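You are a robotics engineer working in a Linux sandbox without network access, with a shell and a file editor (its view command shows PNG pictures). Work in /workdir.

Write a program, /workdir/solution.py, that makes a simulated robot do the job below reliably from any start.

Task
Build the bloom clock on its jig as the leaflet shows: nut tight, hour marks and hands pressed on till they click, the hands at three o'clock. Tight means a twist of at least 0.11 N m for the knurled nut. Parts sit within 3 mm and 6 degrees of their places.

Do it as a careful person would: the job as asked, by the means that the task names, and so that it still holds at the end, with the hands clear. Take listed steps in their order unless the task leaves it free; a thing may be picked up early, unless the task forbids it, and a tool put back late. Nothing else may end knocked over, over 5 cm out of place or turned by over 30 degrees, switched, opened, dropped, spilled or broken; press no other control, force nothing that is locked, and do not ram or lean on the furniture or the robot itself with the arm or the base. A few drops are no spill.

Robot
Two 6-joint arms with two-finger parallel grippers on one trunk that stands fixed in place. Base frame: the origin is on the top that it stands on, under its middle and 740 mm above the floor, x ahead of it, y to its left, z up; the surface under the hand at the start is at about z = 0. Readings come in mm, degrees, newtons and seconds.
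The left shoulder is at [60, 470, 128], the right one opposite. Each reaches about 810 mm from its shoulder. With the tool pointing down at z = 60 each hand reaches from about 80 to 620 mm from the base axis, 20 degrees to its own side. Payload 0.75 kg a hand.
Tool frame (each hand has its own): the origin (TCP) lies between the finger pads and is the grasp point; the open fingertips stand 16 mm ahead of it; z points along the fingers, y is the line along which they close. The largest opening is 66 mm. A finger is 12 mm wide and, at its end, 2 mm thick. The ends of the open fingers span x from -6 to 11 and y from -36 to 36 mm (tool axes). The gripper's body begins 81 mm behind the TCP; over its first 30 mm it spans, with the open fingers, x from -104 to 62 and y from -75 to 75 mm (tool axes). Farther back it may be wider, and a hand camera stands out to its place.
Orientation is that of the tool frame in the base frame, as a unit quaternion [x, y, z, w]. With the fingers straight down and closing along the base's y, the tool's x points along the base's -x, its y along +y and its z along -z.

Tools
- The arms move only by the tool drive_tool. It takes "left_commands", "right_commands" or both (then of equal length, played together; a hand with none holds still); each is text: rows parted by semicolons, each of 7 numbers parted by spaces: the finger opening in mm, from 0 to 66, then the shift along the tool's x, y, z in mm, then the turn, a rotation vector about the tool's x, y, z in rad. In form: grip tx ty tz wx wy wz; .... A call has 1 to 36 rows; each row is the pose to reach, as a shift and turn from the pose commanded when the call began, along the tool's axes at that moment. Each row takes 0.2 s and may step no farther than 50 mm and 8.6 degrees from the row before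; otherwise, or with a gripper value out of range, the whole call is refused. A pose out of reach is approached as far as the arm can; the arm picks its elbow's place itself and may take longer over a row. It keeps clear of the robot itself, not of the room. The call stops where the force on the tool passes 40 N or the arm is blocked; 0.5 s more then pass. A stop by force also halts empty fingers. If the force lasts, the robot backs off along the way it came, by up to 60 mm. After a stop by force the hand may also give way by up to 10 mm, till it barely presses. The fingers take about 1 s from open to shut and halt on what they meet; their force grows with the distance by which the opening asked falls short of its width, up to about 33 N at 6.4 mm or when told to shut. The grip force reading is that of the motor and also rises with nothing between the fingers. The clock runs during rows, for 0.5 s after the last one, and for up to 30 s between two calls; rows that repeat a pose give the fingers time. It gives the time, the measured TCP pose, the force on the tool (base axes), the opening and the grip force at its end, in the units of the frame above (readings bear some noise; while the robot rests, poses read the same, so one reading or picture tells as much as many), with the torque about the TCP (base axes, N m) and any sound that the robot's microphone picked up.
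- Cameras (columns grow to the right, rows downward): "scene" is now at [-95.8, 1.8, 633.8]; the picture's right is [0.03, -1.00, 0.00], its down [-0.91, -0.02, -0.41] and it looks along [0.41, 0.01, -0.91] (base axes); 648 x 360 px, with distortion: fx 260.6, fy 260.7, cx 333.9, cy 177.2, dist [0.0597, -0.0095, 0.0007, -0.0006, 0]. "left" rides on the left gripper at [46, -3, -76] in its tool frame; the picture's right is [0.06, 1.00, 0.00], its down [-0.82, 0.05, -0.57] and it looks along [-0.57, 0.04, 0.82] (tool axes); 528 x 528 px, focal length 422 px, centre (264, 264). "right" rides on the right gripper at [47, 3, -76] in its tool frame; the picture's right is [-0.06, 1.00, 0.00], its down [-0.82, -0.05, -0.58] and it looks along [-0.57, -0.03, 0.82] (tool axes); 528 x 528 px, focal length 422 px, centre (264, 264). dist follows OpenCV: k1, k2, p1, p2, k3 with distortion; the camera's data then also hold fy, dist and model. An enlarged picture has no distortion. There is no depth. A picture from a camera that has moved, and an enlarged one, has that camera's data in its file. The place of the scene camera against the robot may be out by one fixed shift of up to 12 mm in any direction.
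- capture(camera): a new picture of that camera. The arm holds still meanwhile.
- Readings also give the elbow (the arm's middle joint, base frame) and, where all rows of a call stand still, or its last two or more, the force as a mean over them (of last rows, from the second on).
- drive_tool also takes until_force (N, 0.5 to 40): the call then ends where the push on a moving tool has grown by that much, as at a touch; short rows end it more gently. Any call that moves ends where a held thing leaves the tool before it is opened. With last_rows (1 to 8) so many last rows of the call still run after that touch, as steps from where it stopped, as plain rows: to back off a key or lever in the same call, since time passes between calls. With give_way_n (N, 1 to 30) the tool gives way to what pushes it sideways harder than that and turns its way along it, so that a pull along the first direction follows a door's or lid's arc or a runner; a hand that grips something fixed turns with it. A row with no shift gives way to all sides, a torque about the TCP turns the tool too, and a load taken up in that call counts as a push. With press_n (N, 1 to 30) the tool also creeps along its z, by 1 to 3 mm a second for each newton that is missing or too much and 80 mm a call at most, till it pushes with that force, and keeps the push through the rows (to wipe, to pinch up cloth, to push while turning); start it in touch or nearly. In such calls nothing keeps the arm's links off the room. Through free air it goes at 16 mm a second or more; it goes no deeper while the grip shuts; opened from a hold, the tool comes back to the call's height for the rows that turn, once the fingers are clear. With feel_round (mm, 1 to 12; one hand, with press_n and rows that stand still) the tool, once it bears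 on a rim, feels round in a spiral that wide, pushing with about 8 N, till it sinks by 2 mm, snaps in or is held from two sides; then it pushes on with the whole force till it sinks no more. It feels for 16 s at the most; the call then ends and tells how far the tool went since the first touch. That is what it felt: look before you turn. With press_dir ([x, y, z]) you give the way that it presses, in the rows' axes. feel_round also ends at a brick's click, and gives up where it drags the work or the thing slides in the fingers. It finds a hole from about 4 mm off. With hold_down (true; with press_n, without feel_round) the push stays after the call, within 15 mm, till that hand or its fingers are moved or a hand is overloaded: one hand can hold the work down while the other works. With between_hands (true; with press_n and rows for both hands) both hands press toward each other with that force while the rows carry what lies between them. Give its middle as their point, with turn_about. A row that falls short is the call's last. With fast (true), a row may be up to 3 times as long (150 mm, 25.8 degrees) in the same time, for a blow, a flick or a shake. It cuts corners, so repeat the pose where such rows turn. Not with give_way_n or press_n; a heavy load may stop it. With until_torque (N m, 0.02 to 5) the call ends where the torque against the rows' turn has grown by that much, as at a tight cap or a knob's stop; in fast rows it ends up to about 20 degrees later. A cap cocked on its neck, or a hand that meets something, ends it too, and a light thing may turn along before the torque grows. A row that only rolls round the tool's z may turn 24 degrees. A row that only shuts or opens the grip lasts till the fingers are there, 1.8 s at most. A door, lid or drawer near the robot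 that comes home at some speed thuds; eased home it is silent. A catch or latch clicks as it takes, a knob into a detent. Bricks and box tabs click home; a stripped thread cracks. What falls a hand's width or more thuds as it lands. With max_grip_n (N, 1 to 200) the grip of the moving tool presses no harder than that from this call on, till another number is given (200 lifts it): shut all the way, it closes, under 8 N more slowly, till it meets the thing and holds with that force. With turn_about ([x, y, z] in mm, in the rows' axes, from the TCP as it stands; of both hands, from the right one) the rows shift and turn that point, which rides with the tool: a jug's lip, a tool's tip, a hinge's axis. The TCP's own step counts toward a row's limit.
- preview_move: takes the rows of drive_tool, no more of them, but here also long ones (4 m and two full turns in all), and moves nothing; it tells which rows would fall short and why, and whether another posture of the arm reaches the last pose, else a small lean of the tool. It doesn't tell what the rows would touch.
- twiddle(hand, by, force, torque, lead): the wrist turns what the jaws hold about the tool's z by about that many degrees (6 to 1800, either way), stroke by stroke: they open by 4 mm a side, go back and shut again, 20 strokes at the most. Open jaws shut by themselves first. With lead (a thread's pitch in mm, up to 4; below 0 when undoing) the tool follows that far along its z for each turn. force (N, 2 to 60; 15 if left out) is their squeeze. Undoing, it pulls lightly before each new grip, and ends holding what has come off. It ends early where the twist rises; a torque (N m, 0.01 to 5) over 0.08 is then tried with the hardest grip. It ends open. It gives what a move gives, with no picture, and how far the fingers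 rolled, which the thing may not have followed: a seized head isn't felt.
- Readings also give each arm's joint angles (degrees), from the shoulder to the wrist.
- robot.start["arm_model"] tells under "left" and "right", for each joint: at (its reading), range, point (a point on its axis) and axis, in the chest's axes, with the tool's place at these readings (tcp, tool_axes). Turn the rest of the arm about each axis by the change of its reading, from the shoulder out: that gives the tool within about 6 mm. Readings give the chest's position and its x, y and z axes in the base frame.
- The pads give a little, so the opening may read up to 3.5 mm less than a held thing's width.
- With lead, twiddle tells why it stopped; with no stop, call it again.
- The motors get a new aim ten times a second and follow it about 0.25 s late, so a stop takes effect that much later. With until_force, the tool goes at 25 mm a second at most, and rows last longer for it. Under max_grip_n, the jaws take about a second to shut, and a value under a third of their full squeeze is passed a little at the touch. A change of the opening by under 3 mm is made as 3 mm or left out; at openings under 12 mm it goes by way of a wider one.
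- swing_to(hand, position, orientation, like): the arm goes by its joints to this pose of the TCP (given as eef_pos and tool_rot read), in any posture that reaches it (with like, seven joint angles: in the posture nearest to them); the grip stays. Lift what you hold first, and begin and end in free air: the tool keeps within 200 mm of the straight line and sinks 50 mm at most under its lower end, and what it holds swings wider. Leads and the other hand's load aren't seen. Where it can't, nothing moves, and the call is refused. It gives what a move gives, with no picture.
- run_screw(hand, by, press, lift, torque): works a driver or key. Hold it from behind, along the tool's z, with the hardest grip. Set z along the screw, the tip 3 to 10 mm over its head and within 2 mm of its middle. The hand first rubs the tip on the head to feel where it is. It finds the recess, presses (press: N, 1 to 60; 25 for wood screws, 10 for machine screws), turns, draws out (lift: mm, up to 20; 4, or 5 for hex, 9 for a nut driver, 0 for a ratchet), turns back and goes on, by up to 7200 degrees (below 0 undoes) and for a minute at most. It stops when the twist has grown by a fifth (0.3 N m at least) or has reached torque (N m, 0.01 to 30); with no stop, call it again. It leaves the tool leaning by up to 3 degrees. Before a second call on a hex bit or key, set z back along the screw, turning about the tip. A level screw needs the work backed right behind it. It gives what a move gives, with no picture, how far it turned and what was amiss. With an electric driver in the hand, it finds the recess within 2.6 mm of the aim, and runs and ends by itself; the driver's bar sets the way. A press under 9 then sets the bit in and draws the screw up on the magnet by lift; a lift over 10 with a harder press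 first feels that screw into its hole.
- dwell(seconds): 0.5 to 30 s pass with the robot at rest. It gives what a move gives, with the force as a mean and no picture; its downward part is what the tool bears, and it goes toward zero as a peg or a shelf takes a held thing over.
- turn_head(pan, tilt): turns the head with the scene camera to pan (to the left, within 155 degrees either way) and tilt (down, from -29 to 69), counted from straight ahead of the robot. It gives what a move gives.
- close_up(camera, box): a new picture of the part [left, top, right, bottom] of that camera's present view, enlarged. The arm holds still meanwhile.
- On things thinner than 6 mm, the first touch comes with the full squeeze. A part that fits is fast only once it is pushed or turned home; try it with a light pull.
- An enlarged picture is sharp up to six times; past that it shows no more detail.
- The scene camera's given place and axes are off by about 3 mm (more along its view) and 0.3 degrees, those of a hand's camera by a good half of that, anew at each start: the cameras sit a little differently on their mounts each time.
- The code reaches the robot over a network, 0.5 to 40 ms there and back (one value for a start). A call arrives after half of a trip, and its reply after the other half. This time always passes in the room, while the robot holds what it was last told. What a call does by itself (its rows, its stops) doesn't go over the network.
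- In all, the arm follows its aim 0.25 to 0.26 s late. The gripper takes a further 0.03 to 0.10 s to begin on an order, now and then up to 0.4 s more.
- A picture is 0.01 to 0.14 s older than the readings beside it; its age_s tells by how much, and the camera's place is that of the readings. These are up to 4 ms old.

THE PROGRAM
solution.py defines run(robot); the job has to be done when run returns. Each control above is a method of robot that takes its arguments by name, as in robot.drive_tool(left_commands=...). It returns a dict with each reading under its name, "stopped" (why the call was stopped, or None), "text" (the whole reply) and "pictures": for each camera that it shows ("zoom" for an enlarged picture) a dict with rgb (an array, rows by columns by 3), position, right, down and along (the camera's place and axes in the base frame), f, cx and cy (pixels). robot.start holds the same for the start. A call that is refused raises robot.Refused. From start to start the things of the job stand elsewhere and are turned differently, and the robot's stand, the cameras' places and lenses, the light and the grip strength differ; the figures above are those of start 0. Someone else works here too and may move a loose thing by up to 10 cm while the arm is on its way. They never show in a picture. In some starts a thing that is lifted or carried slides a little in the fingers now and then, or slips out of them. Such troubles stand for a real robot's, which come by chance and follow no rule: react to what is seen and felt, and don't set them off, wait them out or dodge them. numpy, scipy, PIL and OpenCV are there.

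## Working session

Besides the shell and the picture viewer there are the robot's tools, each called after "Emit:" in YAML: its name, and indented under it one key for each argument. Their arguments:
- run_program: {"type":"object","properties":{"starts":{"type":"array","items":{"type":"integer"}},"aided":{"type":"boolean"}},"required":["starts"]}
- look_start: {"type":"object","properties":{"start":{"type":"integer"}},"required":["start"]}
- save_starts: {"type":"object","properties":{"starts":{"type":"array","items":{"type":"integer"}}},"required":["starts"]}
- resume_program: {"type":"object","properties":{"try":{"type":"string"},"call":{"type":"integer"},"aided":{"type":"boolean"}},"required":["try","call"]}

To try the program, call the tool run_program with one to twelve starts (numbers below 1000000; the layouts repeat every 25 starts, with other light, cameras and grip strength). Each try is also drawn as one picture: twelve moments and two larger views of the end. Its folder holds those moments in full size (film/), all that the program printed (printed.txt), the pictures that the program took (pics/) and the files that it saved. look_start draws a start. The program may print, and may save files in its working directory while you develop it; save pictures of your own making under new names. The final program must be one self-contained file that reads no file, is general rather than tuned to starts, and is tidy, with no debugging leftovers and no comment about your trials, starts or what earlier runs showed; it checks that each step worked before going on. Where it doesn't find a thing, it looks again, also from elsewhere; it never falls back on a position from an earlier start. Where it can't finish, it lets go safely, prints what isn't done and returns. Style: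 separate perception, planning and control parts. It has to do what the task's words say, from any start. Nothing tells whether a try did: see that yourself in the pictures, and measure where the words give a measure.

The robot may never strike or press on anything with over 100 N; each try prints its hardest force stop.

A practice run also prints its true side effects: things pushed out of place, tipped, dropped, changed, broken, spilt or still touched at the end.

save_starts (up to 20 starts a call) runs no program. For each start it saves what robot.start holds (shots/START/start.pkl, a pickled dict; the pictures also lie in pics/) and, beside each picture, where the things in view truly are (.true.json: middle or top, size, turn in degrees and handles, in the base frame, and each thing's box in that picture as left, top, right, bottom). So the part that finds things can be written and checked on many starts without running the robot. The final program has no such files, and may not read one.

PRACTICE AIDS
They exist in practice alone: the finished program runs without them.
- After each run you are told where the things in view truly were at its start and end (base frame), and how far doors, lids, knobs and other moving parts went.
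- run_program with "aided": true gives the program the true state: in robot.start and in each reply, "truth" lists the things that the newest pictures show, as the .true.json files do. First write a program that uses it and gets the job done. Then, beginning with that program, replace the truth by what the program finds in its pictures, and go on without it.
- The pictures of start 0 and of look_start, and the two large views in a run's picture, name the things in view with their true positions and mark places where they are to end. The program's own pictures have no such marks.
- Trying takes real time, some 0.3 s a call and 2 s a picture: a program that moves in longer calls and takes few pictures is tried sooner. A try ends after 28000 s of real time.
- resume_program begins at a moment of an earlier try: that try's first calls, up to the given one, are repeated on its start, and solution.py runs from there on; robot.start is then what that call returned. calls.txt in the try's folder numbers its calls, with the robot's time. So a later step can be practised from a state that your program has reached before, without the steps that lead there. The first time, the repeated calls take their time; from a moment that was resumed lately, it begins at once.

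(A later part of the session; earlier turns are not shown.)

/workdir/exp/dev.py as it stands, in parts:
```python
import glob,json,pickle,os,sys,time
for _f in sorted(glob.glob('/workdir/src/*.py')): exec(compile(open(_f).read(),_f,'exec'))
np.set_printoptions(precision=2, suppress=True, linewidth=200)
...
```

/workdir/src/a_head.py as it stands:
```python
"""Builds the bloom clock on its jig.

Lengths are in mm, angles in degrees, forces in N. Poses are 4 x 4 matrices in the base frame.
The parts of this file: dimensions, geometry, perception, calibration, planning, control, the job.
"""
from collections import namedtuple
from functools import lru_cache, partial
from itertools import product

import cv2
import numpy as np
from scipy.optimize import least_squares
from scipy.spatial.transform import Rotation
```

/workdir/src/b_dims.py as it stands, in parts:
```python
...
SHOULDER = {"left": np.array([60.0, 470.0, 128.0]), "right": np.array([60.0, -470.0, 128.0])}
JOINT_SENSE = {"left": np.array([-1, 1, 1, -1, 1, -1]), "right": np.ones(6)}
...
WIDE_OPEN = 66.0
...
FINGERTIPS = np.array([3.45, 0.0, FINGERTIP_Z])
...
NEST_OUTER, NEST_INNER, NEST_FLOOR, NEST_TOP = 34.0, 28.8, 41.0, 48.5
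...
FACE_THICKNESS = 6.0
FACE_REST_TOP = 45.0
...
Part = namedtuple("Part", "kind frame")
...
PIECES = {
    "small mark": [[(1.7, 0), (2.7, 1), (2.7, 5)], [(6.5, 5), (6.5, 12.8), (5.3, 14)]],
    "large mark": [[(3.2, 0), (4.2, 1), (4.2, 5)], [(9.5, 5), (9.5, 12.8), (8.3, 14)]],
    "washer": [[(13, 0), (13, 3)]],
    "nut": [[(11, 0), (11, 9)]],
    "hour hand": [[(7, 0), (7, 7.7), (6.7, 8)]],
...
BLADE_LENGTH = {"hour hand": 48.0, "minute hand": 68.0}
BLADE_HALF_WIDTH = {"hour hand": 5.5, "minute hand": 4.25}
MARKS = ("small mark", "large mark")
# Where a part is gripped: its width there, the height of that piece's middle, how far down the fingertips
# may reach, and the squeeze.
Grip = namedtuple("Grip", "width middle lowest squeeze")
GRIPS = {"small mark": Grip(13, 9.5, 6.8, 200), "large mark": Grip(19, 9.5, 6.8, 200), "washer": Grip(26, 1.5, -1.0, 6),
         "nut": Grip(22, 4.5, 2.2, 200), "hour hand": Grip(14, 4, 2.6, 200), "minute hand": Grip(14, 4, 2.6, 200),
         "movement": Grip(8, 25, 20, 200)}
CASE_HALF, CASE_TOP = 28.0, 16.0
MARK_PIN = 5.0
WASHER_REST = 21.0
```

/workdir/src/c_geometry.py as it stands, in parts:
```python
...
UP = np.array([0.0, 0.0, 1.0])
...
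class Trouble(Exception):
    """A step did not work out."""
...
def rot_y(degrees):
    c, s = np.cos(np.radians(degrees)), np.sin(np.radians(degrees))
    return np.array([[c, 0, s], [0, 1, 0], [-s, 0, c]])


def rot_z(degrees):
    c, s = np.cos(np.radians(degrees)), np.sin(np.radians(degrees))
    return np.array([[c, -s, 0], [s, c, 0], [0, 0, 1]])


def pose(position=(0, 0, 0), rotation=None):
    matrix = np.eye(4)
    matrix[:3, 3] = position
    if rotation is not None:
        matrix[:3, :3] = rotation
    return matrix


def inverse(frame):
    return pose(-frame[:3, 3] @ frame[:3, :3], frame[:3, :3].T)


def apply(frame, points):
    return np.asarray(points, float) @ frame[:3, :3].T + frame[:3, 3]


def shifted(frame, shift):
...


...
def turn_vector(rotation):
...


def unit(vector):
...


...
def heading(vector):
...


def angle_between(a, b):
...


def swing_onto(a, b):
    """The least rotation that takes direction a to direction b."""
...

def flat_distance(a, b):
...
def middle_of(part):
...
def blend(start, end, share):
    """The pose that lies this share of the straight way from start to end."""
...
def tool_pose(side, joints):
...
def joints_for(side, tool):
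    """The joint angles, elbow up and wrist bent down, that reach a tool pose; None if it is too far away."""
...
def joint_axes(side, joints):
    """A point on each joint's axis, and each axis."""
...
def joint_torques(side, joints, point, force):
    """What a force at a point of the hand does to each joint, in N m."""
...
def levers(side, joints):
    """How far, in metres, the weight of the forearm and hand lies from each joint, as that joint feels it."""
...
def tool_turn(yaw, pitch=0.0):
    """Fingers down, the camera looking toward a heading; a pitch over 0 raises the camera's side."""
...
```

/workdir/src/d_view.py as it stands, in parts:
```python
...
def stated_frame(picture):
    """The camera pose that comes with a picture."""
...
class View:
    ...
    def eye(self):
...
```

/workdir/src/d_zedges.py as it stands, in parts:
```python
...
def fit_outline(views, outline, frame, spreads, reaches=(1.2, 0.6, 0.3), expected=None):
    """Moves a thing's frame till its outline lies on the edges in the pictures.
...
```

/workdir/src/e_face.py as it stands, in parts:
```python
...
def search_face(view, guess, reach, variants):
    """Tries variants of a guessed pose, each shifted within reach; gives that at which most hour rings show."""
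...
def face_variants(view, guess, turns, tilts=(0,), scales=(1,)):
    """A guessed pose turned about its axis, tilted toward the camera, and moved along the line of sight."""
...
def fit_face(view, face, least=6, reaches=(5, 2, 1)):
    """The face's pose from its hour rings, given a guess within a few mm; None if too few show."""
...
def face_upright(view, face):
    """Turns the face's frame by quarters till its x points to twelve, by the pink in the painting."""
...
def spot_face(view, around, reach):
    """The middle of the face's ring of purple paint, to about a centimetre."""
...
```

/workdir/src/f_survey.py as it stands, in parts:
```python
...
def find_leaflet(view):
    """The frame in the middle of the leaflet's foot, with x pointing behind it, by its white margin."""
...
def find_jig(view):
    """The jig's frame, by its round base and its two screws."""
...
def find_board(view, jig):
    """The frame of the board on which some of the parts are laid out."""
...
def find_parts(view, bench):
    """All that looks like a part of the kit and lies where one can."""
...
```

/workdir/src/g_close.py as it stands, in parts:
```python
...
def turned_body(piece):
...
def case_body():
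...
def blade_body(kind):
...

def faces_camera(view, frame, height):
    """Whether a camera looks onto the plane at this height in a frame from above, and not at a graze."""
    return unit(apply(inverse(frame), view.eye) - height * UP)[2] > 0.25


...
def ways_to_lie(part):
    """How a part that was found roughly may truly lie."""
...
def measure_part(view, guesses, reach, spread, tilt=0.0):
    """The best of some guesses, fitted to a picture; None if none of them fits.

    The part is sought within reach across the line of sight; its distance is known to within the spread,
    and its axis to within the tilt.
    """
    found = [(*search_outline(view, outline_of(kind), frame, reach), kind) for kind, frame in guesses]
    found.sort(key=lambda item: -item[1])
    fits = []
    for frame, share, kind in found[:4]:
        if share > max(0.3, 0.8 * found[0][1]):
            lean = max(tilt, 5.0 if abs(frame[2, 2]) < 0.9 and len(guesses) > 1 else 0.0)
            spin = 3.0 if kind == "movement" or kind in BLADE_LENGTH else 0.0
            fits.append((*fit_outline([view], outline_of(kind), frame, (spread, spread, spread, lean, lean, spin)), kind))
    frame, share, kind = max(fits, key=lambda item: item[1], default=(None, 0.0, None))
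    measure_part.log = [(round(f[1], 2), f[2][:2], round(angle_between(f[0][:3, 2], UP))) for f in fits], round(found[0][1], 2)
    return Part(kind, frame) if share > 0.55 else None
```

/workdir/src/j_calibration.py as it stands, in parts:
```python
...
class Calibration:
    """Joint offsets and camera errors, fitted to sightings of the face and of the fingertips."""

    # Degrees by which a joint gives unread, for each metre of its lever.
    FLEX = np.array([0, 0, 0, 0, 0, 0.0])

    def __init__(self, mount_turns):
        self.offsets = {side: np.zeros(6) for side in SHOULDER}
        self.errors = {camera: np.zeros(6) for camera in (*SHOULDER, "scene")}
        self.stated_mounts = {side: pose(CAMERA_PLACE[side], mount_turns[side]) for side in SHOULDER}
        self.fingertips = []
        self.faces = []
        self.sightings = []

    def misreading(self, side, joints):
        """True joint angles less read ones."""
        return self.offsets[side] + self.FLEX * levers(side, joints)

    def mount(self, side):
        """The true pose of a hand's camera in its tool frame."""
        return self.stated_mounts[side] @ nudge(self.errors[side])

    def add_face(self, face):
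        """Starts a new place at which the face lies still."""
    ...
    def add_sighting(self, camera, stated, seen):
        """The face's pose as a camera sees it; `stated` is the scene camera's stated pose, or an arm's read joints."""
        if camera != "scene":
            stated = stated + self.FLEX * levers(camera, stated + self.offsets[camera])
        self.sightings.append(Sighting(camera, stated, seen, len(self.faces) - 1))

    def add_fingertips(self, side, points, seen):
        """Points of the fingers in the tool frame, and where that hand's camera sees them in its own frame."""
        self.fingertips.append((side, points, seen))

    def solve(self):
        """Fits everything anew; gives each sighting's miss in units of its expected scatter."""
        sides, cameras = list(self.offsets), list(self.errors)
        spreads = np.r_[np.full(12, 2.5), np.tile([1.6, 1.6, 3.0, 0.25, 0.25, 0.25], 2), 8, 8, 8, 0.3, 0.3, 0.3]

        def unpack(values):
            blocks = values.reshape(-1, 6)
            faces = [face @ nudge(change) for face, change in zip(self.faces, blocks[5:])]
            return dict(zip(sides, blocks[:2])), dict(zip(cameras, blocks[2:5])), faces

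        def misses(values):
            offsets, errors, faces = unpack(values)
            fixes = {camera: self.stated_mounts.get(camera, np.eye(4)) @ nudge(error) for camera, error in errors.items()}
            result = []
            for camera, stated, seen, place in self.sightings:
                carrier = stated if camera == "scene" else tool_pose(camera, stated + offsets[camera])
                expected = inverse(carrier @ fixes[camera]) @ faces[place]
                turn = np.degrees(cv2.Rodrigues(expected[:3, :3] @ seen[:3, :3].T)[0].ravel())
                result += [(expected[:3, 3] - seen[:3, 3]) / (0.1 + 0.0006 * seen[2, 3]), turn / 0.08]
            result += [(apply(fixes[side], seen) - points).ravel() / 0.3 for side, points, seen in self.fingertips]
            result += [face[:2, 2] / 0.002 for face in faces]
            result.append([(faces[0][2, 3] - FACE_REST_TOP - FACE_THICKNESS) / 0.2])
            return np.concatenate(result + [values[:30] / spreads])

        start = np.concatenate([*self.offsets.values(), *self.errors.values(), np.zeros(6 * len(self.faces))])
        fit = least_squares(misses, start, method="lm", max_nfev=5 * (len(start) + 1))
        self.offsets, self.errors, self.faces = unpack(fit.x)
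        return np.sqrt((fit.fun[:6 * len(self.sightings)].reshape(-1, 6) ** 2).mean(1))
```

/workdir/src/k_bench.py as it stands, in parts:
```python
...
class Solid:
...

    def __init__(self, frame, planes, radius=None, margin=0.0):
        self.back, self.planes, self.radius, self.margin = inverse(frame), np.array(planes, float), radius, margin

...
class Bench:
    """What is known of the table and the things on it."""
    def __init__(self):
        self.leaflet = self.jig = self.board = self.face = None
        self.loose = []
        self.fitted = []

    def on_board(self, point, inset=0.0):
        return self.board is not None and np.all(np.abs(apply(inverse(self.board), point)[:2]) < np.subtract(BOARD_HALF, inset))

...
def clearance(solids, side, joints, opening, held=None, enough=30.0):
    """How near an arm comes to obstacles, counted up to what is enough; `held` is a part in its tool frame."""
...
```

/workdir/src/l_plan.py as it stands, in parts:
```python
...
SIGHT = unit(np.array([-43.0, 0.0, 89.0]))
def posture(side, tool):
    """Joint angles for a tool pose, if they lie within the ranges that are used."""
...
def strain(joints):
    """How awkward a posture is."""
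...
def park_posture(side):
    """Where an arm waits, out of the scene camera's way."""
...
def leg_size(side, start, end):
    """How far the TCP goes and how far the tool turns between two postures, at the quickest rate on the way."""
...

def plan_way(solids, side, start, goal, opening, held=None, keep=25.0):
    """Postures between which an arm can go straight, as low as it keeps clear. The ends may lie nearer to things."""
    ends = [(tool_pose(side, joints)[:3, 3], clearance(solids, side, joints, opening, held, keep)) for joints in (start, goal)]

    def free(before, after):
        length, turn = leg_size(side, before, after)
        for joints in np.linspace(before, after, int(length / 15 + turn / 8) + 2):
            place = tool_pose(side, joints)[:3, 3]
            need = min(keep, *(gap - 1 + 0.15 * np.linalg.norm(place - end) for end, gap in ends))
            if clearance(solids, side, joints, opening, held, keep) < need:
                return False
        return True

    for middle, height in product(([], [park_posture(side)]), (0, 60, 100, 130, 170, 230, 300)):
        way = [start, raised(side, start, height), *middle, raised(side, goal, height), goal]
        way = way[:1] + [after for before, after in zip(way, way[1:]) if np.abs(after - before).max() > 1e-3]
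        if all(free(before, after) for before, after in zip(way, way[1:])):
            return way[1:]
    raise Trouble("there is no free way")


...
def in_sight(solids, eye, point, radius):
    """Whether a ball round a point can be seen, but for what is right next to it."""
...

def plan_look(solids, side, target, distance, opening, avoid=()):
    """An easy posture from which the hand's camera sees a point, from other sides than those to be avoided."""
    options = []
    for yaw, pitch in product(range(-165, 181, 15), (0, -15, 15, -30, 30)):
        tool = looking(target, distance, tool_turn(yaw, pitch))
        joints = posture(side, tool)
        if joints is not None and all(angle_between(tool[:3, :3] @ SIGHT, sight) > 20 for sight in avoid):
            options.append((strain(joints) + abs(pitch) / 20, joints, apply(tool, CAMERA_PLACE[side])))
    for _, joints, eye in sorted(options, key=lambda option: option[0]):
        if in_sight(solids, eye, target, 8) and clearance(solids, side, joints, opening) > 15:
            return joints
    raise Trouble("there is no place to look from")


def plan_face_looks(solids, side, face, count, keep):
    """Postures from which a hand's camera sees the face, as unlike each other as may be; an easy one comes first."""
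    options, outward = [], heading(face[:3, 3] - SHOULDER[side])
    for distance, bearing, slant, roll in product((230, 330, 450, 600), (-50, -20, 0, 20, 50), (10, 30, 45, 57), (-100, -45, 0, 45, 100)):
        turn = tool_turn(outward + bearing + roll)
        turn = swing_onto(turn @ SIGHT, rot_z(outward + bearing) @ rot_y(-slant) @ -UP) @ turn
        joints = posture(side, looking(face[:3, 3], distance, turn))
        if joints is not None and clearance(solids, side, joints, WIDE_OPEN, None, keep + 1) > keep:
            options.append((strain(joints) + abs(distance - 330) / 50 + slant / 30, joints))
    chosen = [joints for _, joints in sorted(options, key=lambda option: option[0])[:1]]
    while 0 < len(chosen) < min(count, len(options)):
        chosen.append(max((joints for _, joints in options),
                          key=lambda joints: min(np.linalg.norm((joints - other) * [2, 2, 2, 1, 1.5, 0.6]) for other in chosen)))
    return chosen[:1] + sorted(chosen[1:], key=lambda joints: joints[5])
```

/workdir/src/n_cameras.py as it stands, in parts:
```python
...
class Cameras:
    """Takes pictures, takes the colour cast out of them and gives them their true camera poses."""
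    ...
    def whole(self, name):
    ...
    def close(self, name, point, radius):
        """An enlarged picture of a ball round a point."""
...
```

```bash
cd /workdir; cat > src/m_arm.py <<'EOF'


# ======================================================================================
# Control: one arm
# ======================================================================================

class Arm:
    """Drives one arm in true coordinates, allowing for its joints' offsets, sag, friction and softness."""

    STIFFNESS = np.array([0.75, 4.6, 4.0, 0.175, 0.65, 0.18])  # N m for each degree that a joint trails its aim
    SAG = np.array([0, 1.67, 0.81, 4.25, 1.17, 0])  # degrees for each metre of lever
    FRICTION = np.array([0.13, 0.41, 0.39, 0.15, 0.21, 0.14])  # degrees that a moving joint trails by
    LOAD_FRICTION = np.array([0, 0.84, 0, 0, 0, 0])  # and so many more for each metre of lever

    def __init__(self, robot, side):
        self.robot, self.side = robot, side
        self.offsets = np.zeros(6)
        self.take(robot.start)
        self.aim = self.read.copy()
        self.grip = WIDE_OPEN

    def take(self, reply):
        self.reply = reply
        self.stated = pose(reply[self.side + "_eef_pos"], Rotation.from_quat(reply[self.side + "_tool_rot"]).as_matrix())
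        self.read = joints_for(self.side, self.stated)
        self.opening = reply[self.side + "_opening"]

    @property
    def joints(self):
        return self.read + self.offsets

    @property
    def tool(self):
        return tool_pose(self.side, self.joints)

    def aim_for(self, joints, sense=0):
        """The aim that holds true joint angles, or that just brings each joint there in a sense (-1, 0 or 1)."""
        lever = levers(self.side, joints)
        return joints - self.offsets - self.SAG * lever + sense * (self.FRICTION + self.LOAD_FRICTION * np.abs(lever))

    def bias_for(self, point, force):
        """What has to be added to the aim for a point of the hand to push with a force."""
        return joint_torques(self.side, self.joints, point, force) / self.STIFFNESS

    def rates(self, point):
        """How a point that rides with the hand moves for a degree of each joint, one row for each."""
        points, axes = joint_axes(self.side, self.joints)
        return np.radians(np.cross(axes, point - points))

    def rows(self, aims):
        back, rows = inverse(tool_pose(self.side, self.aim)), []
        for aim in aims:
            step = back @ tool_pose(self.side, aim)
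            rows.append(" ".join(f"{value:.6f}" for value in (self.grip, *step[:3, 3], *np.radians(turn_vector(step[:3, :3])))))
        return "; ".join(rows)

    def drive(self, aims, **options):
        """Sends joint aims, one for each row."""
        for first in range(0, len(aims), 36):
            part = aims[first:first + 36]
            self.take(self.robot.drive_tool(**{self.side + "_commands": self.rows(part)}, **options))
            self.aim = np.array(part[-1])
            reason = self.reply["stopped"]
            if reason:
                self.rest()
                raise Trouble(f"the arm was stopped: {reason}")

    def rest(self):
        """Makes the place where the arm is its aim, whatever it was told before."""
        self.aim = self.aim_for(self.joints)
        goal = tool_pose(self.side, self.aim)
        self.take(self.robot.swing_to(hand=self.side, position=goal[:3, 3].tolist(),
                                      orientation=Rotation.from_matrix(goal[:3, :3]).as_quat().tolist(),
                                      like=np.insert(self.aim * JOINT_SENSE[self.side], 2, 0).tolist()))

    def aims_through(self, postures):
        """Aims that bring the arm through postures, one for each row, and leave it at ease in the last."""
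        steps = np.diff([self.joints, *postures], axis=0)
        aims = [self.aim_for(joints, np.clip(step / 0.01, -1, 1)) for joints, step in zip(postures, steps)]
        return aims + aims[-1:] + [self.aim_for(postures[-1])]

    def follow(self, way, stride=42.0):
        """Goes by its joints through some postures, starting and stopping gently at each."""
        postures = []
        for start, end in zip([self.joints, *way], way):
            length, turn = leg_size(self.side, start, end)
            postures += [start + share * (end - start) for share in gentle_shares(max(length / stride, turn / 7.0))]
        self.drive(self.aims_through(postures))

    def slide(self, goal, stride=8.0):
        """Takes the tool straight to a pose."""
        self.drive(self.aims_through(plan_slide(self.side, self.tool, goal, stride)))

    def jog(self, change):
        """Turns some joints by a little and keeps the others still."""
        goal = self.joints + change
        self.drive([self.aim_for(goal, np.sign(change))] * 2 + [self.aim_for(goal)])

    def settle(self, point, target, within, way=None, slack=None):
        """Brings a point of the tool frame onto a line through a target, and, given a slack, that near along it.

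        Unless another way is given, the line is that along which the shoulder alone moves the point.
        """
        for _ in range(16):
            here = apply(self.tool, point)
            rates = self.rates(here)
            line = unit(rates[1] if way is None else way)
            miss = target - here
            along = miss @ line
            aside = miss - along * line
            short = slack is not None and abs(along) > slack
            if np.linalg.norm(aside) < within and not short:
                return True
            change = np.array([0, short * along / (rates[1] @ line), 0, 0, 0, 0])
            rates -= np.outer(rates @ line, line)
            self.jog(change + fewest_joints(rates, aside - change @ rates, 0.7 * within))
        return False

    def sink(self, depth):
        """Lowers the hand by the shoulder alone; it bears on what it meets with about 1 N for each mm left."""
        start, shoulder = self.joints, np.eye(6)[1]
        turn = -depth / self.rates(self.tool[:3, 3])[1, 2]
        shares = gentle_shares(abs(depth) / 3)
        self.drive([self.aim_for(start + share * turn * shoulder, np.sign(turn) * shoulder) for share in (*shares, 1)])

    def push(self, point, forces, spare):
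        """Pushes down with a point of the tool frame, with each of these forces in turn, then eases off.

        The push is kept up over so many mm, should the thing give. Tells whether it clicked.
        """
        here, shoulder = apply(self.tool, point), np.eye(6)[1]
        base = self.aim_for(self.joints - spare / self.rates(here)[1, 2] * shoulder, shoulder)
        biases = [self.bias_for(here, -force * UP) for force in (*forces, forces[-1], forces[-1] / 2)]
        self.drive([base + bias for bias in biases] + [base])
        return "click" in self.reply["text"]

    def set_grip(self, opening, squeeze=200):
        self.grip = opening
        self.drive([self.aim] * 2, max_grip_n=squeeze)
EOF
cat > src/l_transfer.py <<'EOF'


# ======================================================================================
# Planning: grasps and transfers
# ======================================================================================

# How a part is to be taken: the tool's pose in the part's frame, and the fingers' opening on the way in.
Grasp = namedtuple("Grasp", "tool opening")
HOVER = 28.0
RELEASE = 8.0


def tilt_of(frame):
    return angle_between(frame[:3, 2], UP)


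def levelled(part):
    """A round part's frame, turned about its axis so that its y is level; other parts stay as they are."""
    if part.kind not in ROUND:
        return part
    return Part(part.kind, pose(part.frame[:3, 3], rot_z(heading(part.frame[:3, 2])) @ rot_y(tilt_of(part.frame))))


def spins_of(frame):
    """The turns about a levelled frame's axis at which the fingers close level."""
    return range(0, 360, 15) if abs(frame[2, 2]) > 0.97 else (0, 180)


def equivalents(kind, frame):
    """The frames in which a part would sit the same."""
    spins = spins_of(frame) if kind in ROUND else range(0, 360, 90 if kind == "movement" else 360)
    return [frame @ pose(rotation=rot_z(spin)) for spin in spins]


def tool_on(kind, spin, pitch):
    """The tool's pose in a part's frame, with the fingertips as far down its sides as they may be."""
    grip, turn = GRIPS[kind], tool_turn(spin, pitch)
    if abs(pitch) > 62:
        return pose(grip.middle * UP - turn @ (FINGERTIPS - 2 * UP), turn)
    aside = -2.6 if kind == "nut" and pitch == 0 else np.clip(-pitch / 22, -2, 2)
    height = grip.lowest + (5 - abs(aside)) * abs(np.sin(np.radians(pitch)))
    return pose(height * UP - turn @ (FINGERTIPS + [aside, 0, 0]), turn)


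def backed(tool, distance):
    return tool @ pose([0, 0, -distance])


def hover_over(tool, rise):
    """A pose this much higher, and shifted so that the hand's camera sees past what it holds."""
    sight = tool[:3, :3] @ SIGHT
    away = unit(tool[:3, 0] * [-1, -1, 0])
    return shifted(tool, rise * UP + 18 * away * (1 if sight @ away > -0.1 else -1))


def pose_cost(side, tool):
    """How awkward a tool pose is; infinite if it can't be had."""
    lean = angle_between(tool[:3, 2], -UP)
    joints = posture(side, tool) if lean < 61 else None
    return np.inf if joints is None else strain(joints) + (lean / 25) ** 2


def room_cost(solids, side, tools, opening):
    """How cramped the first of some poses is; infinite if the hand can't be at each of them."""
    postures = [posture(side, tool) for tool in (shifted(tools[0], 5 * UP), *tools)]
    if any(joints is None for joints in postures) or any(clearance(solids, side, joints, opening + 2, None, 1) < 0.5 for joints in postures[1:]):
        return np.inf
    return 4 - clearance(solids, side, postures[0], opening + 12, None, 4)


def cheapest(options, extra):
    """Of (cost, option) pairs, the option whose cost is least once extra(option) is added, with that cost."""
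    best = (np.inf, None)
    for cost, option in sorted(options, key=lambda pair: pair[0]):
        if cost >= best[0]:
            break
        best = min(best, (cost + extra(option), option), key=lambda pair: pair[0])
    return best


def plan_seating(solids, side, held, seats):
    """Of the seats, listed with a cost each, the best one for a part that is held so, and its whole cost."""
    back = inverse(held.frame)

    def room(seat):
        tool = seat @ back
        tools = [tool, backed(tool, HOVER / 2), backed(tool, HOVER), hover_over(tool, 20 + THREADING.get(held.kind, 0))]
        return room_cost(solids, side, tools, GRIPS[held.kind].width + RELEASE)

    return cheapest([(cost + pose_cost(side, frame @ back), frame) for cost, seat in seats for frame in equivalents(held.kind, seat)], room)


def plan_grasp(solids, side, part, seats):
    """The best way to take a part so that it can be brought to one of the seats, and its cost."""
    kind, frame = part
    steep = kind in MARKS and (tilt_of(frame) > 15 or any(tilt_of(seat) > 15 for _, seat in seats))
    pitches = range(-145, 146, 5) if steep else (0, -10, 10, -18, 18, -25, 25, -32, 32)
    seatings = {}

    def rest_of_cost(option):
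        spin, pitch, opening = option
        tool = tool_on(kind, spin, pitch)
        key = (pitch, 0 if kind in ROUND else spin)
        if key not in seatings:
            seatings[key] = plan_seating(solids, side, Part(kind, inverse(tool_on(kind, key[1], pitch))), seats)[0]
        if seatings[key] == np.inf:
            return np.inf
        tools = [backed(frame @ tool, distance) for distance in (0, 10, HOVER)] + [shifted(frame @ tool, HOVER * UP)]
        return seatings[key] + room_cost(solids, side, tools, opening)

    poses = [(pose_cost(side, frame @ tool_on(kind, spin, pitch)), spin, pitch) for spin in spins_of(frame) for pitch in pitches]
    cost, option = cheapest([(cost + extra, (spin, pitch, GRIPS[kind].width + gap))
                             for cost, spin, pitch in poses for gap, extra in ((12, 0), (6, 2))], rest_of_cost)
    return cost, option and Grasp(tool_on(kind, *option[:2]), option[2])
EOF
python3 - <<'EOF'
def sub(f,a,b,n=1):
    f='/workdir/src/'+f; s=open(f).read(); assert a in s,(f,a); open(f,'w').write(s.replace(a,b,n))
sub('b_dims.py','MARKS = ("small mark", "large mark")\n','MARKS = ("small mark", "large mark")\nROUND = (*MARKS, "washer", "nut")\n')
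sub('b_dims.py','MARK_PIN = 5.0\n','''MARK_PIN = 5.0
# How far over its seat a part first comes level with what it goes into or onto.
THREADING = {"small mark": 5.0, "large mark": 5.0, "movement": 7.5, "washer": 34.0, "nut": 25.0, "hour hand": 15.0, "minute hand": 7.0}
''')
sub('l_plan.py','def plan_way(','''def gentle_shares(strides):
    """The share of a way that is done after each row, if it is so many full strides long and begins and ends gently."""
    count = int(strides) + 3
    paces = np.minimum(np.minimum(np.arange(count) + 1, count - np.arange(count)), 3)
    return np.cumsum(paces) / paces.sum()


def plan_slide(side, start, goal, stride):
    """Postures, one for each row, that take the tool straight from one pose to another."""
    step = inverse(start) @ goal
    strides = max(np.linalg.norm(step[:3, 3]) / stride, np.linalg.norm(turn_vector(step[:3, :3])) / 5)
    postures = [joints_for(side, blend(start, goal, share)) for share in gentle_shares(strides)]
    if any(joints is None for joints in postures):
        raise Trouble("a pose is out of reach")
    return postures


def fewest_joints(rates, miss, enough):
    """A change of one or two of the finer joints that makes up for a miss, given how each joint moves the point."""
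    best = (np.inf, None)
    for chosen in ([], [0], [4], [3], [0, 4], [3, 4], [0, 3]):
        change = np.zeros(6)
        if chosen:
            change[chosen] = np.linalg.lstsq(rates[chosen].T, miss, rcond=None)[0]
        left = np.linalg.norm(miss - change @ rates)
        effort = np.abs(change) @ np.linalg.norm(rates, axis=1) / max(np.linalg.norm(miss), 1e-3)
        best = min(best, (100 * max(0, left - enough) + len(chosen) + effort + 0.4 * (3 in chosen), change), key=lambda pair: pair[0])
    return best[1]


def plan_way(''')
s=open('/workdir/src/j_calibration.py').read()
a=s.index('    # Degrees by which a joint gives'); b=s.index('    def __init__')
s=s[:a]+s[b:]
a=s.index('    def misreading'); b=s.index('    def mount(')
s=s[:a]+s[b:]
a=s.index('        if camera != "scene":\n            stated = stated +'); b=s.index('        self.sightings.append')
s=s[:a]+s[b:]
s=s.replace('''    def add_fingertips(self, side, points, seen):
        """Points of the fingers in the tool frame, and where that hand's camera sees them in its own frame."""
        self.fingertips.append((side, points, seen))''','''    def add_fingertips(self, side, seen):
        """The point between the fingertips as that hand's camera sees it."""
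        self.fingertips[side] = seen''').replace('self.fingertips = []','self.fingertips = {}')
s=s.replace('''[(apply(fixes[side], seen) - points).ravel() / 0.3 for side, points, seen in self.fingertips]''','''[(apply(fixes[side], seen) - FINGERTIPS) / 0.15 for side, seen in self.fingertips.items()]''')
s=s.replace('[1.6, 1.6, 3.0, 0.25, 0.25, 0.25]','[1.2, 1.2, 2.0, 0.25, 0.25, 0.25]')
s=s.replace('''                result += [(expected[:3, 3] - seen[:3, 3]) / (0.1 + 0.0006 * seen[2, 3]), turn / 0.08]
''','''                miss = np.r_[(expected[:3, 3] - seen[:3, 3]) / (0.1 + 0.0006 * seen[2, 3]), turn / 0.08]
                result.append(miss / (1 + (miss @ miss / 40) ** 2) ** 0.125)
''')
open('/workdir/src/j_calibration.py','w').write(s)
sub('l_plan.py','''        if joints is not None and clearance(solids, side, joints, WIDE_OPEN, None, keep + 1) > keep:''','''        if joints is not None and joints[1] > -25 and clearance(solids, side, joints, WIDE_OPEN, None, keep + 1) > keep:''')
EOF
cat > src/p_rig.py <<'EOF'


# ======================================================================================
# Control: arms and cameras together
# ======================================================================================

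class Rig:
    """The robot with what it knows of itself and of the bench."""

    def __init__(self, robot):
        self.robot = robot
        self.arms = {side: Arm(robot, side) for side in SHOULDER}
        self.calibration = Calibration({side: arm.stated[:3, :3].T @ stated_frame(robot.start["pictures"][side])[:3, :3]
                                        for side, arm in self.arms.items()})
        self.cameras = Cameras(robot, self.arms, self.calibration)
        self.bench = Bench()

    def travel(self, arm, goal, held=None, keep=25.0):
        """Takes an arm to a posture, round all that is known to stand on the bench."""
        if goal is None:
            raise Trouble("a pose is out of reach")
        way = plan_way(self.bench.solids(), arm.side, arm.joints, goal, max(arm.opening, arm.grip), held, keep)
        if way:
            arm.follow(way)

    def park(self, arm):
        if np.abs(arm.joints - park_posture(arm.side)).max() > 8:
            self.travel(arm, park_posture(arm.side))

    def set_up(self):
        """Finds out where the fixed things stand and how the arms and cameras truly sit."""
        for arm in self.arms.values():
            arm.rest()
            self.park(arm)
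            self.sight_fingertips(arm)
        self.robot.turn_head(pan=-17, tilt=56)
        view, face = self.locate_face()
        self.calibration.add_face(face)
        self.add_sighting("scene", view.stated, inverse(view.frame) @ face)
        self.survey_fixtures()
        for arm in self.arms.values():
            self.calibrate(arm, 8)
        self.survey_fixtures()

    def survey_fixtures(self):
        view, bench = self.cameras.survey(), self.bench
        bench.leaflet, bench.jig = find_leaflet(view), find_jig(view)
        if bench.leaflet is None or bench.jig is None:
            raise Trouble("the jig or the leaflet is not to be seen")
        bench.board = find_board(view, bench.jig)
        bench.loose = find_parts(view, bench)

    def survey(self):
        """Looks over the bench anew; parts that were seen closely, or that are hidden now, are kept in mind."""
        for arm in self.arms.values():
            self.park(arm)
        view = self.cameras.survey()
        self.bench.loose = merged(self.bench, find_parts(view, self.bench), view.eye)

    def add_sighting(self, camera, stated, seen):
        self.calibration.add_sighting(camera, stated, seen)
        self.misses = self.calibration.solve()
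        for side, arm in self.arms.items():
            arm.offsets = self.calibration.offsets[side]
        self.bench.face = self.calibration.faces[-1]

    def locate_face(self):
        """The face's pose as the scene camera sees it."""
        middle = spot_face(self.cameras.whole("scene"), [280, 0, FACE_REST_TOP + FACE_THICKNESS], 300)
        if middle is not None:
            view, guess = self.cameras.close("scene", middle, 115), pose(middle)
            face = fit_face(view, search_face(view, guess, 20, face_variants(view, guess, np.arange(-45, 45, 1.5), scales=(0.97, 1, 1.03))))
            face = face if face is None else face_upright(view, face)
            if face is not None:
                return view, face
        raise Trouble("the face is not to be seen")

    def sight_fingertips(self, arm):
        views = [self.cameras.close(arm.side, apply(arm.tool, FINGERTIPS + [0, side * arm.opening / 2, 0]), 16) for side in (-1, 1)]
        for view in views:
            view.covers = []
        tool, share = fit_outline(views, partial(finger_outline, arm.opening), arm.tool, (3, 3, 3, 0, 0, 0), (4, 2.5, 1.2, 0.6, 0.3))
        print("tips", arm.side, round(share, 2), apply(inverse(arm.tool) @ tool, FINGERTIPS))
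        if share > 0.5:
            self.calibration.add_fingertips(arm.side, apply(inverse(views[0].frame) @ tool, FINGERTIPS))

    def calibrate(self, arm, count):
        """Shows the face to a hand's camera from several postures, keeping well clear while little is known."""
        known = sum(sighting.camera == arm.side for sighting in self.calibration.sightings)
        for joints in plan_face_looks(self.bench.solids(), arm.side, self.bench.face, count, 65 if known < 3 else 35):
            with suppress(Trouble):
                self.travel(arm, joints, keep=50 if known < 3 else 30)
                known += self.sight_face(arm, known < 2)
        self.park(arm)
        if known < 4:
            raise Trouble(f"the {arm.side} hand's camera does not make out the face")

    def sight_face(self, arm, rough):
        guess = self.bench.face
        view = self.cameras.close(arm.side, guess[:3, 3], 150 if rough else 110)
        middle = spot_face(view, guess[:3, 3], 100)
        if middle is None:
            return False
        turn = swing_onto(guess[:3, 3] - view.eye, middle - view.eye)
        guess = pose(view.eye + turn @ (guess[:3, 3] - view.eye), turn @ guess[:3, :3])
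        variants = face_variants(view, guess, np.arange(-9, 9.1, 1.5), (-6, -3, 0, 3, 6), np.arange(0.88, 1.13, 0.03))
        face = fit_face(view, search_face(view, guess, 15, variants))
        if face is not None:
            self.add_sighting(arm.side, arm.read, inverse(view.frame) @ face)
        return face is not None
EOF
cat > src/q_hand.py <<'EOF'


# ======================================================================================
# Control: taking and placing parts with one hand
# ======================================================================================

class Hand:
    """Picks parts up and sets them down, measuring them with its own camera on the way."""

    def __init__(self, rig, side):
        self.rig, self.side, self.arm, self.bench = rig, side, rig.arms[side], rig.bench
        self.held = None

    def go_to(self, tool):
        self.rig.travel(self.arm, posture(self.side, tool), self.held)

    def close_view(self, point, radius):
        view = self.rig.cameras.close(self.side, point, radius)
        if self.held is not None:
            view.covers += [apply(self.arm.tool @ self.held.frame, body) for body in bodies_of(self.held.kind)]
        return view

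    def view_of(self, part, spare):
        corners = apply(part.frame, np.concatenate(bodies_of(part.kind)))
        middle = (corners.min(0) + corners.max(0)) / 2
        return self.rig.cameras.close(self.side, middle, np.linalg.norm(corners - middle, axis=1).max() + spare)

    def examine(self, part):
        """Looks at a loose part from near by, and notes how it lies; None if it isn't there."""
        sights, found = [], None
        while found is None and len(sights) < 2:
            solids = self.bench.solids()
            self.rig.travel(self.arm, plan_look(solids, self.side, middle_of(part), 185, self.arm.grip, sights))
            sights.append(self.arm.tool[:3, :3] @ SIGHT)
            view = self.view_of(part, 12)
            found = measure_part(view, ways_to_lie(part), 9, 2.0)
            trace("examine", view, found, part=part)
        found = found and levelled(found)
        self.bench.replace(part, found)
        return found

    def pick(self, part, grasp):
        """Takes a part that has been examined, and lifts it clear."""
        arm, grip = self.arm, GRIPS[part.kind]
        arm.grip = grasp.opening
        self.go_to(backed(part.frame @ grasp.tool, HOVER))
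        view = self.view_of(part, 6)
        seen = measure_part(view, [part], 4, 0.8, 0.0 if abs(part.frame[2, 2]) > 0.97 else 2.0)
        trace("hover", view, seen, part=part)
        if seen is None:
            self.bench.replace(part, None)
            raise Trouble(f"the {part.kind} is no longer where it was")
        tool = seen.frame @ grasp.tool
        arm.slide(backed(tool, 3))
        arm.settle(FINGERTIPS, apply(tool, FINGERTIPS), 0.45, tool[:3, 2], 0.7)
        self.bench.replace(part, None)
        self.held = Part(part.kind, inverse(arm.tool) @ seen.frame)
        arm.set_grip(0, grip.squeeze)
        trace("gripped", None, None, opening=arm.opening, off=apply(inverse(tool) @ arm.tool, FINGERTIPS) - FINGERTIPS)
        arm.slide(shifted(arm.tool, HOVER * UP))
        self.measure_held()

    def measure_held(self):
        """Finds out how the part lies between the fingers."""
        kind, tool = self.held.kind, self.arm.tool
        if not -4.5 < self.arm.opening - GRIPS[kind].width < 2:
            raise Trouble(f"the {kind} is not between the fingers")
        part = Part(kind, tool @ self.held.frame)
        view = self.view_of(part, 6)
        seen = measure_part(view, [part], 4, 1.0, 3.0)
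        trace("held", view, seen, part=part)
        if seen is None:
            raise Trouble(f"the {kind} has slipped")
        self.held = Part(kind, inverse(tool) @ seen.frame)

    def hover(self, seats):
        """Carries the part to over the best of some seats, and tells which that is."""
        _, seat = plan_seating(self.bench.solids(), self.side, self.held, seats)
        if seat is None:
            raise Trouble(f"the {self.held.kind} can't be brought to its place as it is held")
        self.go_to(hover_over(seat @ inverse(self.held.frame), THREADING[self.held.kind] + 14))
        self.measure_held()
        return seat

    def height_over(self, seat):
        return apply(self.arm.tool, self.held.frame[:3, 3])[2] - seat[2, 3]

    def line_up(self, seat, entry, within, clear=3.0):
        """Brings the part just over the height at which it enters, on the line along which it will sink there."""
        self.arm.slide(shifted(seat @ inverse(self.held.frame), (entry + clear) * UP))
        self.arm.settle(self.held.frame[:3, 3], seat[:3, 3] + entry * UP, within)

    def let_go(self):
        """Opens the fingers and draws back; gives the part as it was left."""
        part, self.held = Part(self.held.kind, self.arm.tool @ self.held.frame), None
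        self.arm.drive([self.arm.aim_for(self.arm.joints)])
        self.arm.set_grip(GRIPS[part.kind].width + RELEASE)
        self.arm.slide(backed(self.arm.tool, HOVER))
        return part
EOF
python3 - <<'EOF'
def sub(f,a,b,n=1):
    f='/workdir/src/'+f; s=open(f).read(); assert a in s,(f,a); open(f,'w').write(s.replace(a,b,n))
sub('a_head.py','from functools','from contextlib import suppress\nfrom functools')
sub('g_close.py','def faces_camera(','''def bodies_of(kind):
    """The corners of each convex body of a part."""
    extra = [case_body()] if kind == "movement" else [blade_body(kind)] if kind in BLADE_LENGTH else []
    return [turned_body(piece) for piece in PIECES[kind]] + extra


def faces_camera(''')
sub('g_close.py','share > 0.55 else','share > 0.6 else')
sub('k_bench.py','''    def on_board(self''','''    def replace(self, old, new):
        """Puts a closer measure of a loose part, or nothing, in the place of an older one."""
        self.loose = [part for part in self.loose if part is not old] + [new] * (new is not None)
        self.examined += [new] * (new is not None)

    def on_board(self''')
sub('k_bench.py','''        self.fitted = []
''','''        self.examined = []
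        self.fitted = []
''')
sub('l_plan.py','def plan_look(','''def merged(bench, found, eye):
    """The loose parts, from those found in a new picture and those known before."""
    def family(part):
        return part.kind.split()[-1]

    solids, parts = bench.solids(bench.loose), list(found)
    for old in bench.loose:
        near = [new for new in parts if family(new) == family(old) and flat_distance(middle_of(new), middle_of(old)) < 8]
        hidden = not in_sight(solids, eye, middle_of(old) + 3 * UP, 0) or not in_sight(solids, eye + [0, 0, -40], middle_of(old), 0)
        if near and any(old is part for part in bench.examined) or hidden:
            parts = [new for new in parts if not any(new is other for other in near)] + [old]
    return parts


def plan_look(''')
EOF
cat > exp/trace.py <<'EOF'


import pickle,time,os,glob
np.set_printoptions(precision=2, suppress=True, linewidth=200)
_T=[]; _R=[None]
def small(v):
    d=dict(v.__dict__); d['rgb']=np.clip(d['rgb'],0,255).astype(np.uint8); d['channels']={}; return d
def now():
    return max(a.reply['time'] for a in _R[0].arms.values()) if _R[0] else 0
def trace(tag,view,result,**kw):
    n=len(_T); _T.append(tag); txt=f'{n:3d} t={now():.0f} {tag}'
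    kw={k:(tuple(v) if isinstance(v,Part) else v) for k,v in kw.items()}
    if isinstance(result,Part):
        txt+=f' {result.kind} {result.frame[:3,3]} tilt {angle_between(result.frame[:3,2],UP):.1f} {measure_part.log}'
        if 'part' in kw: d=inverse(kw['part'][1])@result.frame; txt+=f' d={result.frame[:3,3]-kw["part"][1][:3,3]} {turn_vector(d[:3,:3])}'
    elif view is not None and 'part' in kw: txt+=f' NONE {kw["part"][0]} {kw["part"][1][:3,3]} {measure_part.log}'
    txt+=''.join(f' {k}={np.round(v,2) if not isinstance(v,str) else v}' for k,v in kw.items() if k!='part' and np.size(v)<13)
    open('trace.txt','a').write(txt.replace('np.float64','')+'\n')
    if view is not None:
        pickle.dump((tag,small(view),tuple(result) if isinstance(result,Part) else result,kw,{s:(a.tool,a.opening) for s,a in _R[0].arms.items()}),open(f'v{n:03d}.pkl','wb'))
_drive=Arm.drive
def _logged(self,aims,**o):
    try: _drive(self,aims,**o)
    finally:
        r=self.reply; extra=[l for l in r['text'].split('\n') if 'sound' in l.lower() or 'click' in l]
        open('drive.txt','a').write(f"{r['time']:.1f} {self.side[0]} n={len(aims)} {self.tool[:3,3]} q={self.joints.round(1)} F={np.array(r[self.side+'_wrist_force'])} op={self.opening} gf={r[self.side+'_grasp_force']} {r['stopped'] or ''} {extra or ''}\n")
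Arm.drive=_logged
_settle=Arm.settle
def _slog(self,point,target,within,*a,**k):
    t=self.reply['time']; ok=_settle(self,point,target,within,*a,**k); trace('settle',None,None,ok=ok,secs=self.reply['time']-t,miss=target-apply(self.tool,point)); return ok
Arm.settle=_slog
EOF
cat > exp/e11.py <<'EOF'
def run(robot):
    rig=Rig(robot); _R[0]=rig; rig.set_up(); B=rig.bench; cal=rig.calibration
    trace('cal',None,None,l=cal.offsets['left'],r=cal.offsets['right'],el=cal.errors['left'],er=cal.errors['right'],m1=rig.misses[:9],m2=rig.misses[9:],jig=B.jig[:3,3],jy=heading(B.jig[:3,0]))
    H=Hand(rig,'right'); a=H.arm
    for k in range(2):
        rig.travel(a,plan_look(B.solids(),'right',B.jig[:3,3]+30*UP,(300,200)[k],66))
        trace('jig',H.close_view(B.jig[:3,3]+30*UP,110),B.jig)
    part=H.examine([p for p in B.loose if p.kind=='movement'][0])
    seats=[(0,B.jig@pose(NEST_FLOOR*UP))]
    t=time.process_time(); cost,grasp=plan_grasp(B.solids([part]),'right',part,seats); trace('plan',None,None,cost=cost,secs=time.process_time()-t)
    H.pick(part,grasp); seat=H.hover(seats)
    trace('jig',H.close_view(B.jig[:3,3]+30*UP,110),B.jig)
    H.line_up(seat,7.5,0.3); a.sink(H.height_over(seat)+2); trace('sunk',None,None,h=H.height_over(seat),off=apply(inverse(seat)@a.tool@H.held.frame,[0,0,0]))
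    print(a.reply['text'])
    p=H.let_go(); v=H.view_of(p,6); trace('left',v,measure_part(v,[p],4,2),part=p)
EOF
./build.sh exp/trace.py exp/e11.py && echo ok
```

```text
ok
```

Emit:
run_program:
  starts: [0,3,4]

```text
start 0: the program crashed; ended at 106 s after 76 calls; force stops 0; side effects: none; picture: runs/018_start0/film.png
truly, at the start (base frame, mm): clock movement middle [197.0, -165.0, 25.0], turned 7.0 degrees; rubber washer middle [353.0, -357.0, 23.0], turned -90.0 degrees; painted clock face middle [250.0, 177.0, 48.0], turned -124.0 degrees; knurled nut middle [252.0, -284.0, 5.0], turned -14.0 degrees; large hour mark middle [427.0, -141.0, 7.0], turned -92.0 degrees; small hour mark middle [233.0, -239.0, 7.0], turned -153.0 degrees; large hour mark middle [454.0, -228.0, 7.0], turned -1.0 degrees; small hour mark middle [317.0, -283.0, 14.0], turned -90.0 degrees; small hour mark middle [269.0, -338.0, 7.0], turned -66.0 degrees; large hour mark middle [494.0, -352.0, 7.0], turned 22.0 degrees; small hour mark middle [272.0, -184.0, 7.0], turned 124.0 degrees; small hour mark middle [353.0, -247.0, 14.0], turned -90.0 degrees; large hour mark middle [389.0, -319.0, 14.0], turned -90.0 degrees; small hour mark middle [353.0, -283.0, 14.0], turned -90.0 degrees; small hour mark middle [466.0, -282.0, 7.0], turned -144.0 degrees; hour hand middle [148.0, -296.0, 4.0], turned 35.0 degrees
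truly, at the end (base frame, mm): clock movement middle [197.0, -165.0, 25.0], turned 7.0 degrees; rubber washer middle [353.0, -357.0, 23.0], turned -90.0 degrees; painted clock face middle [250.0, 177.0, 48.0], turned -124.0 degrees; knurled nut middle [252.0, -284.0, 5.0], turned -14.0 degrees; large hour mark middle [427.0, -141.0, 7.0], turned -92.0 degrees; small hour mark middle [310.0, -161.0, 7.0], turned 172.0 degrees; small hour mark middle [233.0, -239.0, 7.0], turned -153.0 degrees; large hour mark middle [454.0, -228.0, 7.0], turned -1.0 degrees; small hour mark middle [317.0, -283.0, 14.0], turned -90.0 degrees; small hour mark middle [269.0, -338.0, 7.0], turned -66.0 degrees; large hour mark middle [494.0, -352.0, 7.0], turned 22.0 degrees; small hour mark middle [272.0, -184.0, 7.0], turned 124.0 degrees; small hour mark middle [353.0, -247.0, 14.0], turned -90.0 degrees; large hour mark middle [389.0, -319.0, 14.0], turned -90.0 degrees; small hour mark middle [353.0, -283.0, 14.0], turned -90.0 degrees; small hour mark middle [466.0, -282.0, 7.0], turned -144.0 degrees
tips left 0.12 [ 6.06 -1.34 15.56]
tips right 0.07 [ 7.34 -3.75 18.16]
Traceback (most recent call last):
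  File "solution.py", line 1813, in run
    rig.travel(a,plan_look(B.solids(),'right',B.jig[:3,3]+30*UP,(300,200)[k],66))
                 ~~~~~~~~~^^^^^^^^^^^^^^^^^^^^^^^^^^^^^^^^^^^^^^^^^^^^^^^^^^^^^^
  File "solution.py", line 1242, in plan_look
    raise Trouble("there is no place to look from")
<run_path>.Trouble: there is no place to look from

start 3: the program crashed; ended at 108 s after 79 calls; force stops 0; side effects: none; picture: runs/018_start3/film.png
truly, at the start (base frame, mm): clock movement middle [188.0, -145.0, 25.0], turned -64.0 degrees; rubber washer middle [403.0, -357.0, 23.0], turned -90.0 degrees; painted clock face middle [311.0, 137.0, 48.0], turned -78.0 degrees; knurled nut middle [170.0, -266.0, 5.0], turned 155.0 degrees; large hour mark middle [484.0, -268.0, 7.0], turned -4.0 degrees; small hour mark middle [367.0, -247.0, 14.0], turned -90.0 degrees; large hour mark middle [439.0, -247.0, 14.0], turned -90.0 degrees; small hour mark middle [289.0, -257.0, 7.0], turned -180.0 degrees; large hour mark middle [485.0, -361.0, 7.0], turned 96.0 degrees; large hour mark middle [439.0, -319.0, 14.0], turned -90.0 degrees; small hour mark middle [320.0, -194.0, 7.0], turned 43.0 degrees; small hour mark middle [403.0, -319.0, 14.0], turned -90.0 degrees; hour hand middle [211.0, -318.0, 4.0], turned -35.0 degrees; minute hand middle [232.0, -512.0, 4.0], turned -26.0 degrees; oak frame strip middle [362.0, 463.0, 11.0], turned -179.0 degrees; oak frame strip middle [358.0, 515.0, 11.0], turned 0.0 degrees
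truly, at the end (base frame, mm): clock movement middle [188.0, -145.0, 25.0], turned -64.0 degrees; rubber washer middle [403.0, -357.0, 23.0], turned -90.0 degrees; painted clock face middle [311.0, 137.0, 48.0], turned -78.0 degrees; knurled nut middle [170.0, -266.0, 5.0], turned 155.0 degrees; large hour mark middle [484.0, -268.0, 7.0], turned -4.0 degrees; small hour mark middle [367.0, -247.0, 14.0], turned -90.0 degrees; large hour mark middle [439.0, -247.0, 14.0], turned -90.0 degrees; small hour mark middle [289.0, -257.0, 7.0], turned -180.0 degrees; large hour mark middle [485.0, -361.0, 7.0], turned 96.0 degrees; small hour mark middle [403.0, -247.0, 14.0], turned -90.0 degrees; large hour mark middle [439.0, -319.0, 14.0], turned -90.0 degrees; small hour mark middle [320.0, -194.0, 7.0], turned 43.0 degrees; small hour mark middle [403.0, -319.0, 14.0], turned -90.0 degrees; hour hand middle [211.0, -318.0, 4.0], turned -35.0 degrees; minute hand middle [232.0, -512.0, 4.0], turned -26.0 degrees; oak frame strip middle [362.0, 359.0, 11.0], turned -180.0 degrees
tips left 0.17 [ 5.25  1.67 17.53]
tips right 0.0 [ 6.04 -0.98 18.36]
Traceback (most recent call last):
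  File "solution.py", line 1813, in run
    rig.travel(a,plan_look(B.solids(),'right',B.jig[:3,3]+30*UP,(300,200)[k],66))
                 ~~~~~~~~~^^^^^^^^^^^^^^^^^^^^^^^^^^^^^^^^^^^^^^^^^^^^^^^^^^^^^^
  File "solution.py", line 1242, in plan_look
    raise Trouble("there is no place to look from")
<run_path>.Trouble: there is no place to look from

start 4: the program crashed; ended at 109 s after 78 calls; force stops 0; side effects: none; picture: runs/018_start4/film.png
truly, at the start (base frame, mm): clock movement middle [434.0, -3.0, 25.0], turned -58.0 degrees; rubber washer middle [392.0, -377.0, 23.0], turned -99.0 degrees; painted clock face middle [362.0, 171.0, 48.0], turned -94.0 degrees; knurled nut middle [188.0, -179.0, 5.0], turned -18.0 degrees; large hour mark middle [417.0, -175.0, 7.0], turned -107.0 degrees; small hour mark middle [233.0, -129.0, 7.0], turned -157.0 degrees; small hour mark middle [313.0, -171.0, 6.0], turned 9.0 degrees; large hour mark middle [444.0, -274.0, 14.0], turned -99.0 degrees; small hour mark middle [273.0, -236.0, 7.0], turned 1.0 degrees; small hour mark middle [362.0, -334.0, 14.0], turned -99.0 degrees; large hour mark middle [438.0, -309.0, 14.0], turned -99.0 degrees; small hour mark middle [186.0, -116.0, 7.0], turned 118.0 degrees; small hour mark middle [408.0, -268.0, 14.0], turned -99.0 degrees; large hour mark middle [433.0, -345.0, 14.0], turned -99.0 degrees; small hour mark middle [301.0, -294.0, 7.0], turned -27.0 degrees; small hour mark middle [185.0, -218.0, 7.0], turned 64.0 degrees
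truly, at the end (base frame, mm): clock movement middle [434.0, -3.0, 25.0], turned -58.0 degrees; rubber washer middle [392.0, -377.0, 23.0], turned -99.0 degrees; painted clock face middle [362.0, 171.0, 48.0], turned -94.0 degrees; knurled nut middle [188.0, -179.0, 5.0], turned -18.0 degrees; large hour mark middle [417.0, -175.0, 7.0], turned -107.0 degrees; small hour mark middle [233.0, -129.0, 7.0], turned -157.0 degrees; small hour mark middle [313.0, -171.0, 6.0], turned 9.0 degrees; large hour mark middle [444.0, -274.0, 14.0], turned -99.0 degrees; small hour mark middle [273.0, -236.0, 7.0], turned 1.0 degrees; small hour mark middle [362.0, -334.0, 14.0], turned -99.0 degrees; large hour mark middle [438.0, -309.0, 14.0], turned -99.0 degrees; small hour mark middle [186.0, -116.0, 7.0], turned 118.0 degrees; small hour mark middle [408.0, -268.0, 14.0], turned -99.0 degrees; large hour mark middle [433.0, -345.0, 14.0], turned -99.0 degrees; small hour mark middle [301.0, -294.0, 7.0], turned -27.0 degrees; small hour mark middle [185.0, -218.0, 7.0], turned 64.0 degrees
tips left 0.09 [ 3.3  -2.4  15.96]
tips right 0.0 [ 3.36 -4.58 17.28]
Traceback (most recent call last):
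  File "solution.py", line 1813, in run
    rig.travel(a,plan_look(B.solids(),'right',B.jig[:3,3]+30*UP,(300,200)[k],66))
                 ~~~~~~~~~^^^^^^^^^^^^^^^^^^^^^^^^^^^^^^^^^^^^^^^^^^^^^^^^^^^^^^
  File "solution.py", line 1242, in plan_look
    raise Trouble("there is no place to look from")
<run_path>.Trouble: there is no place to look from
```

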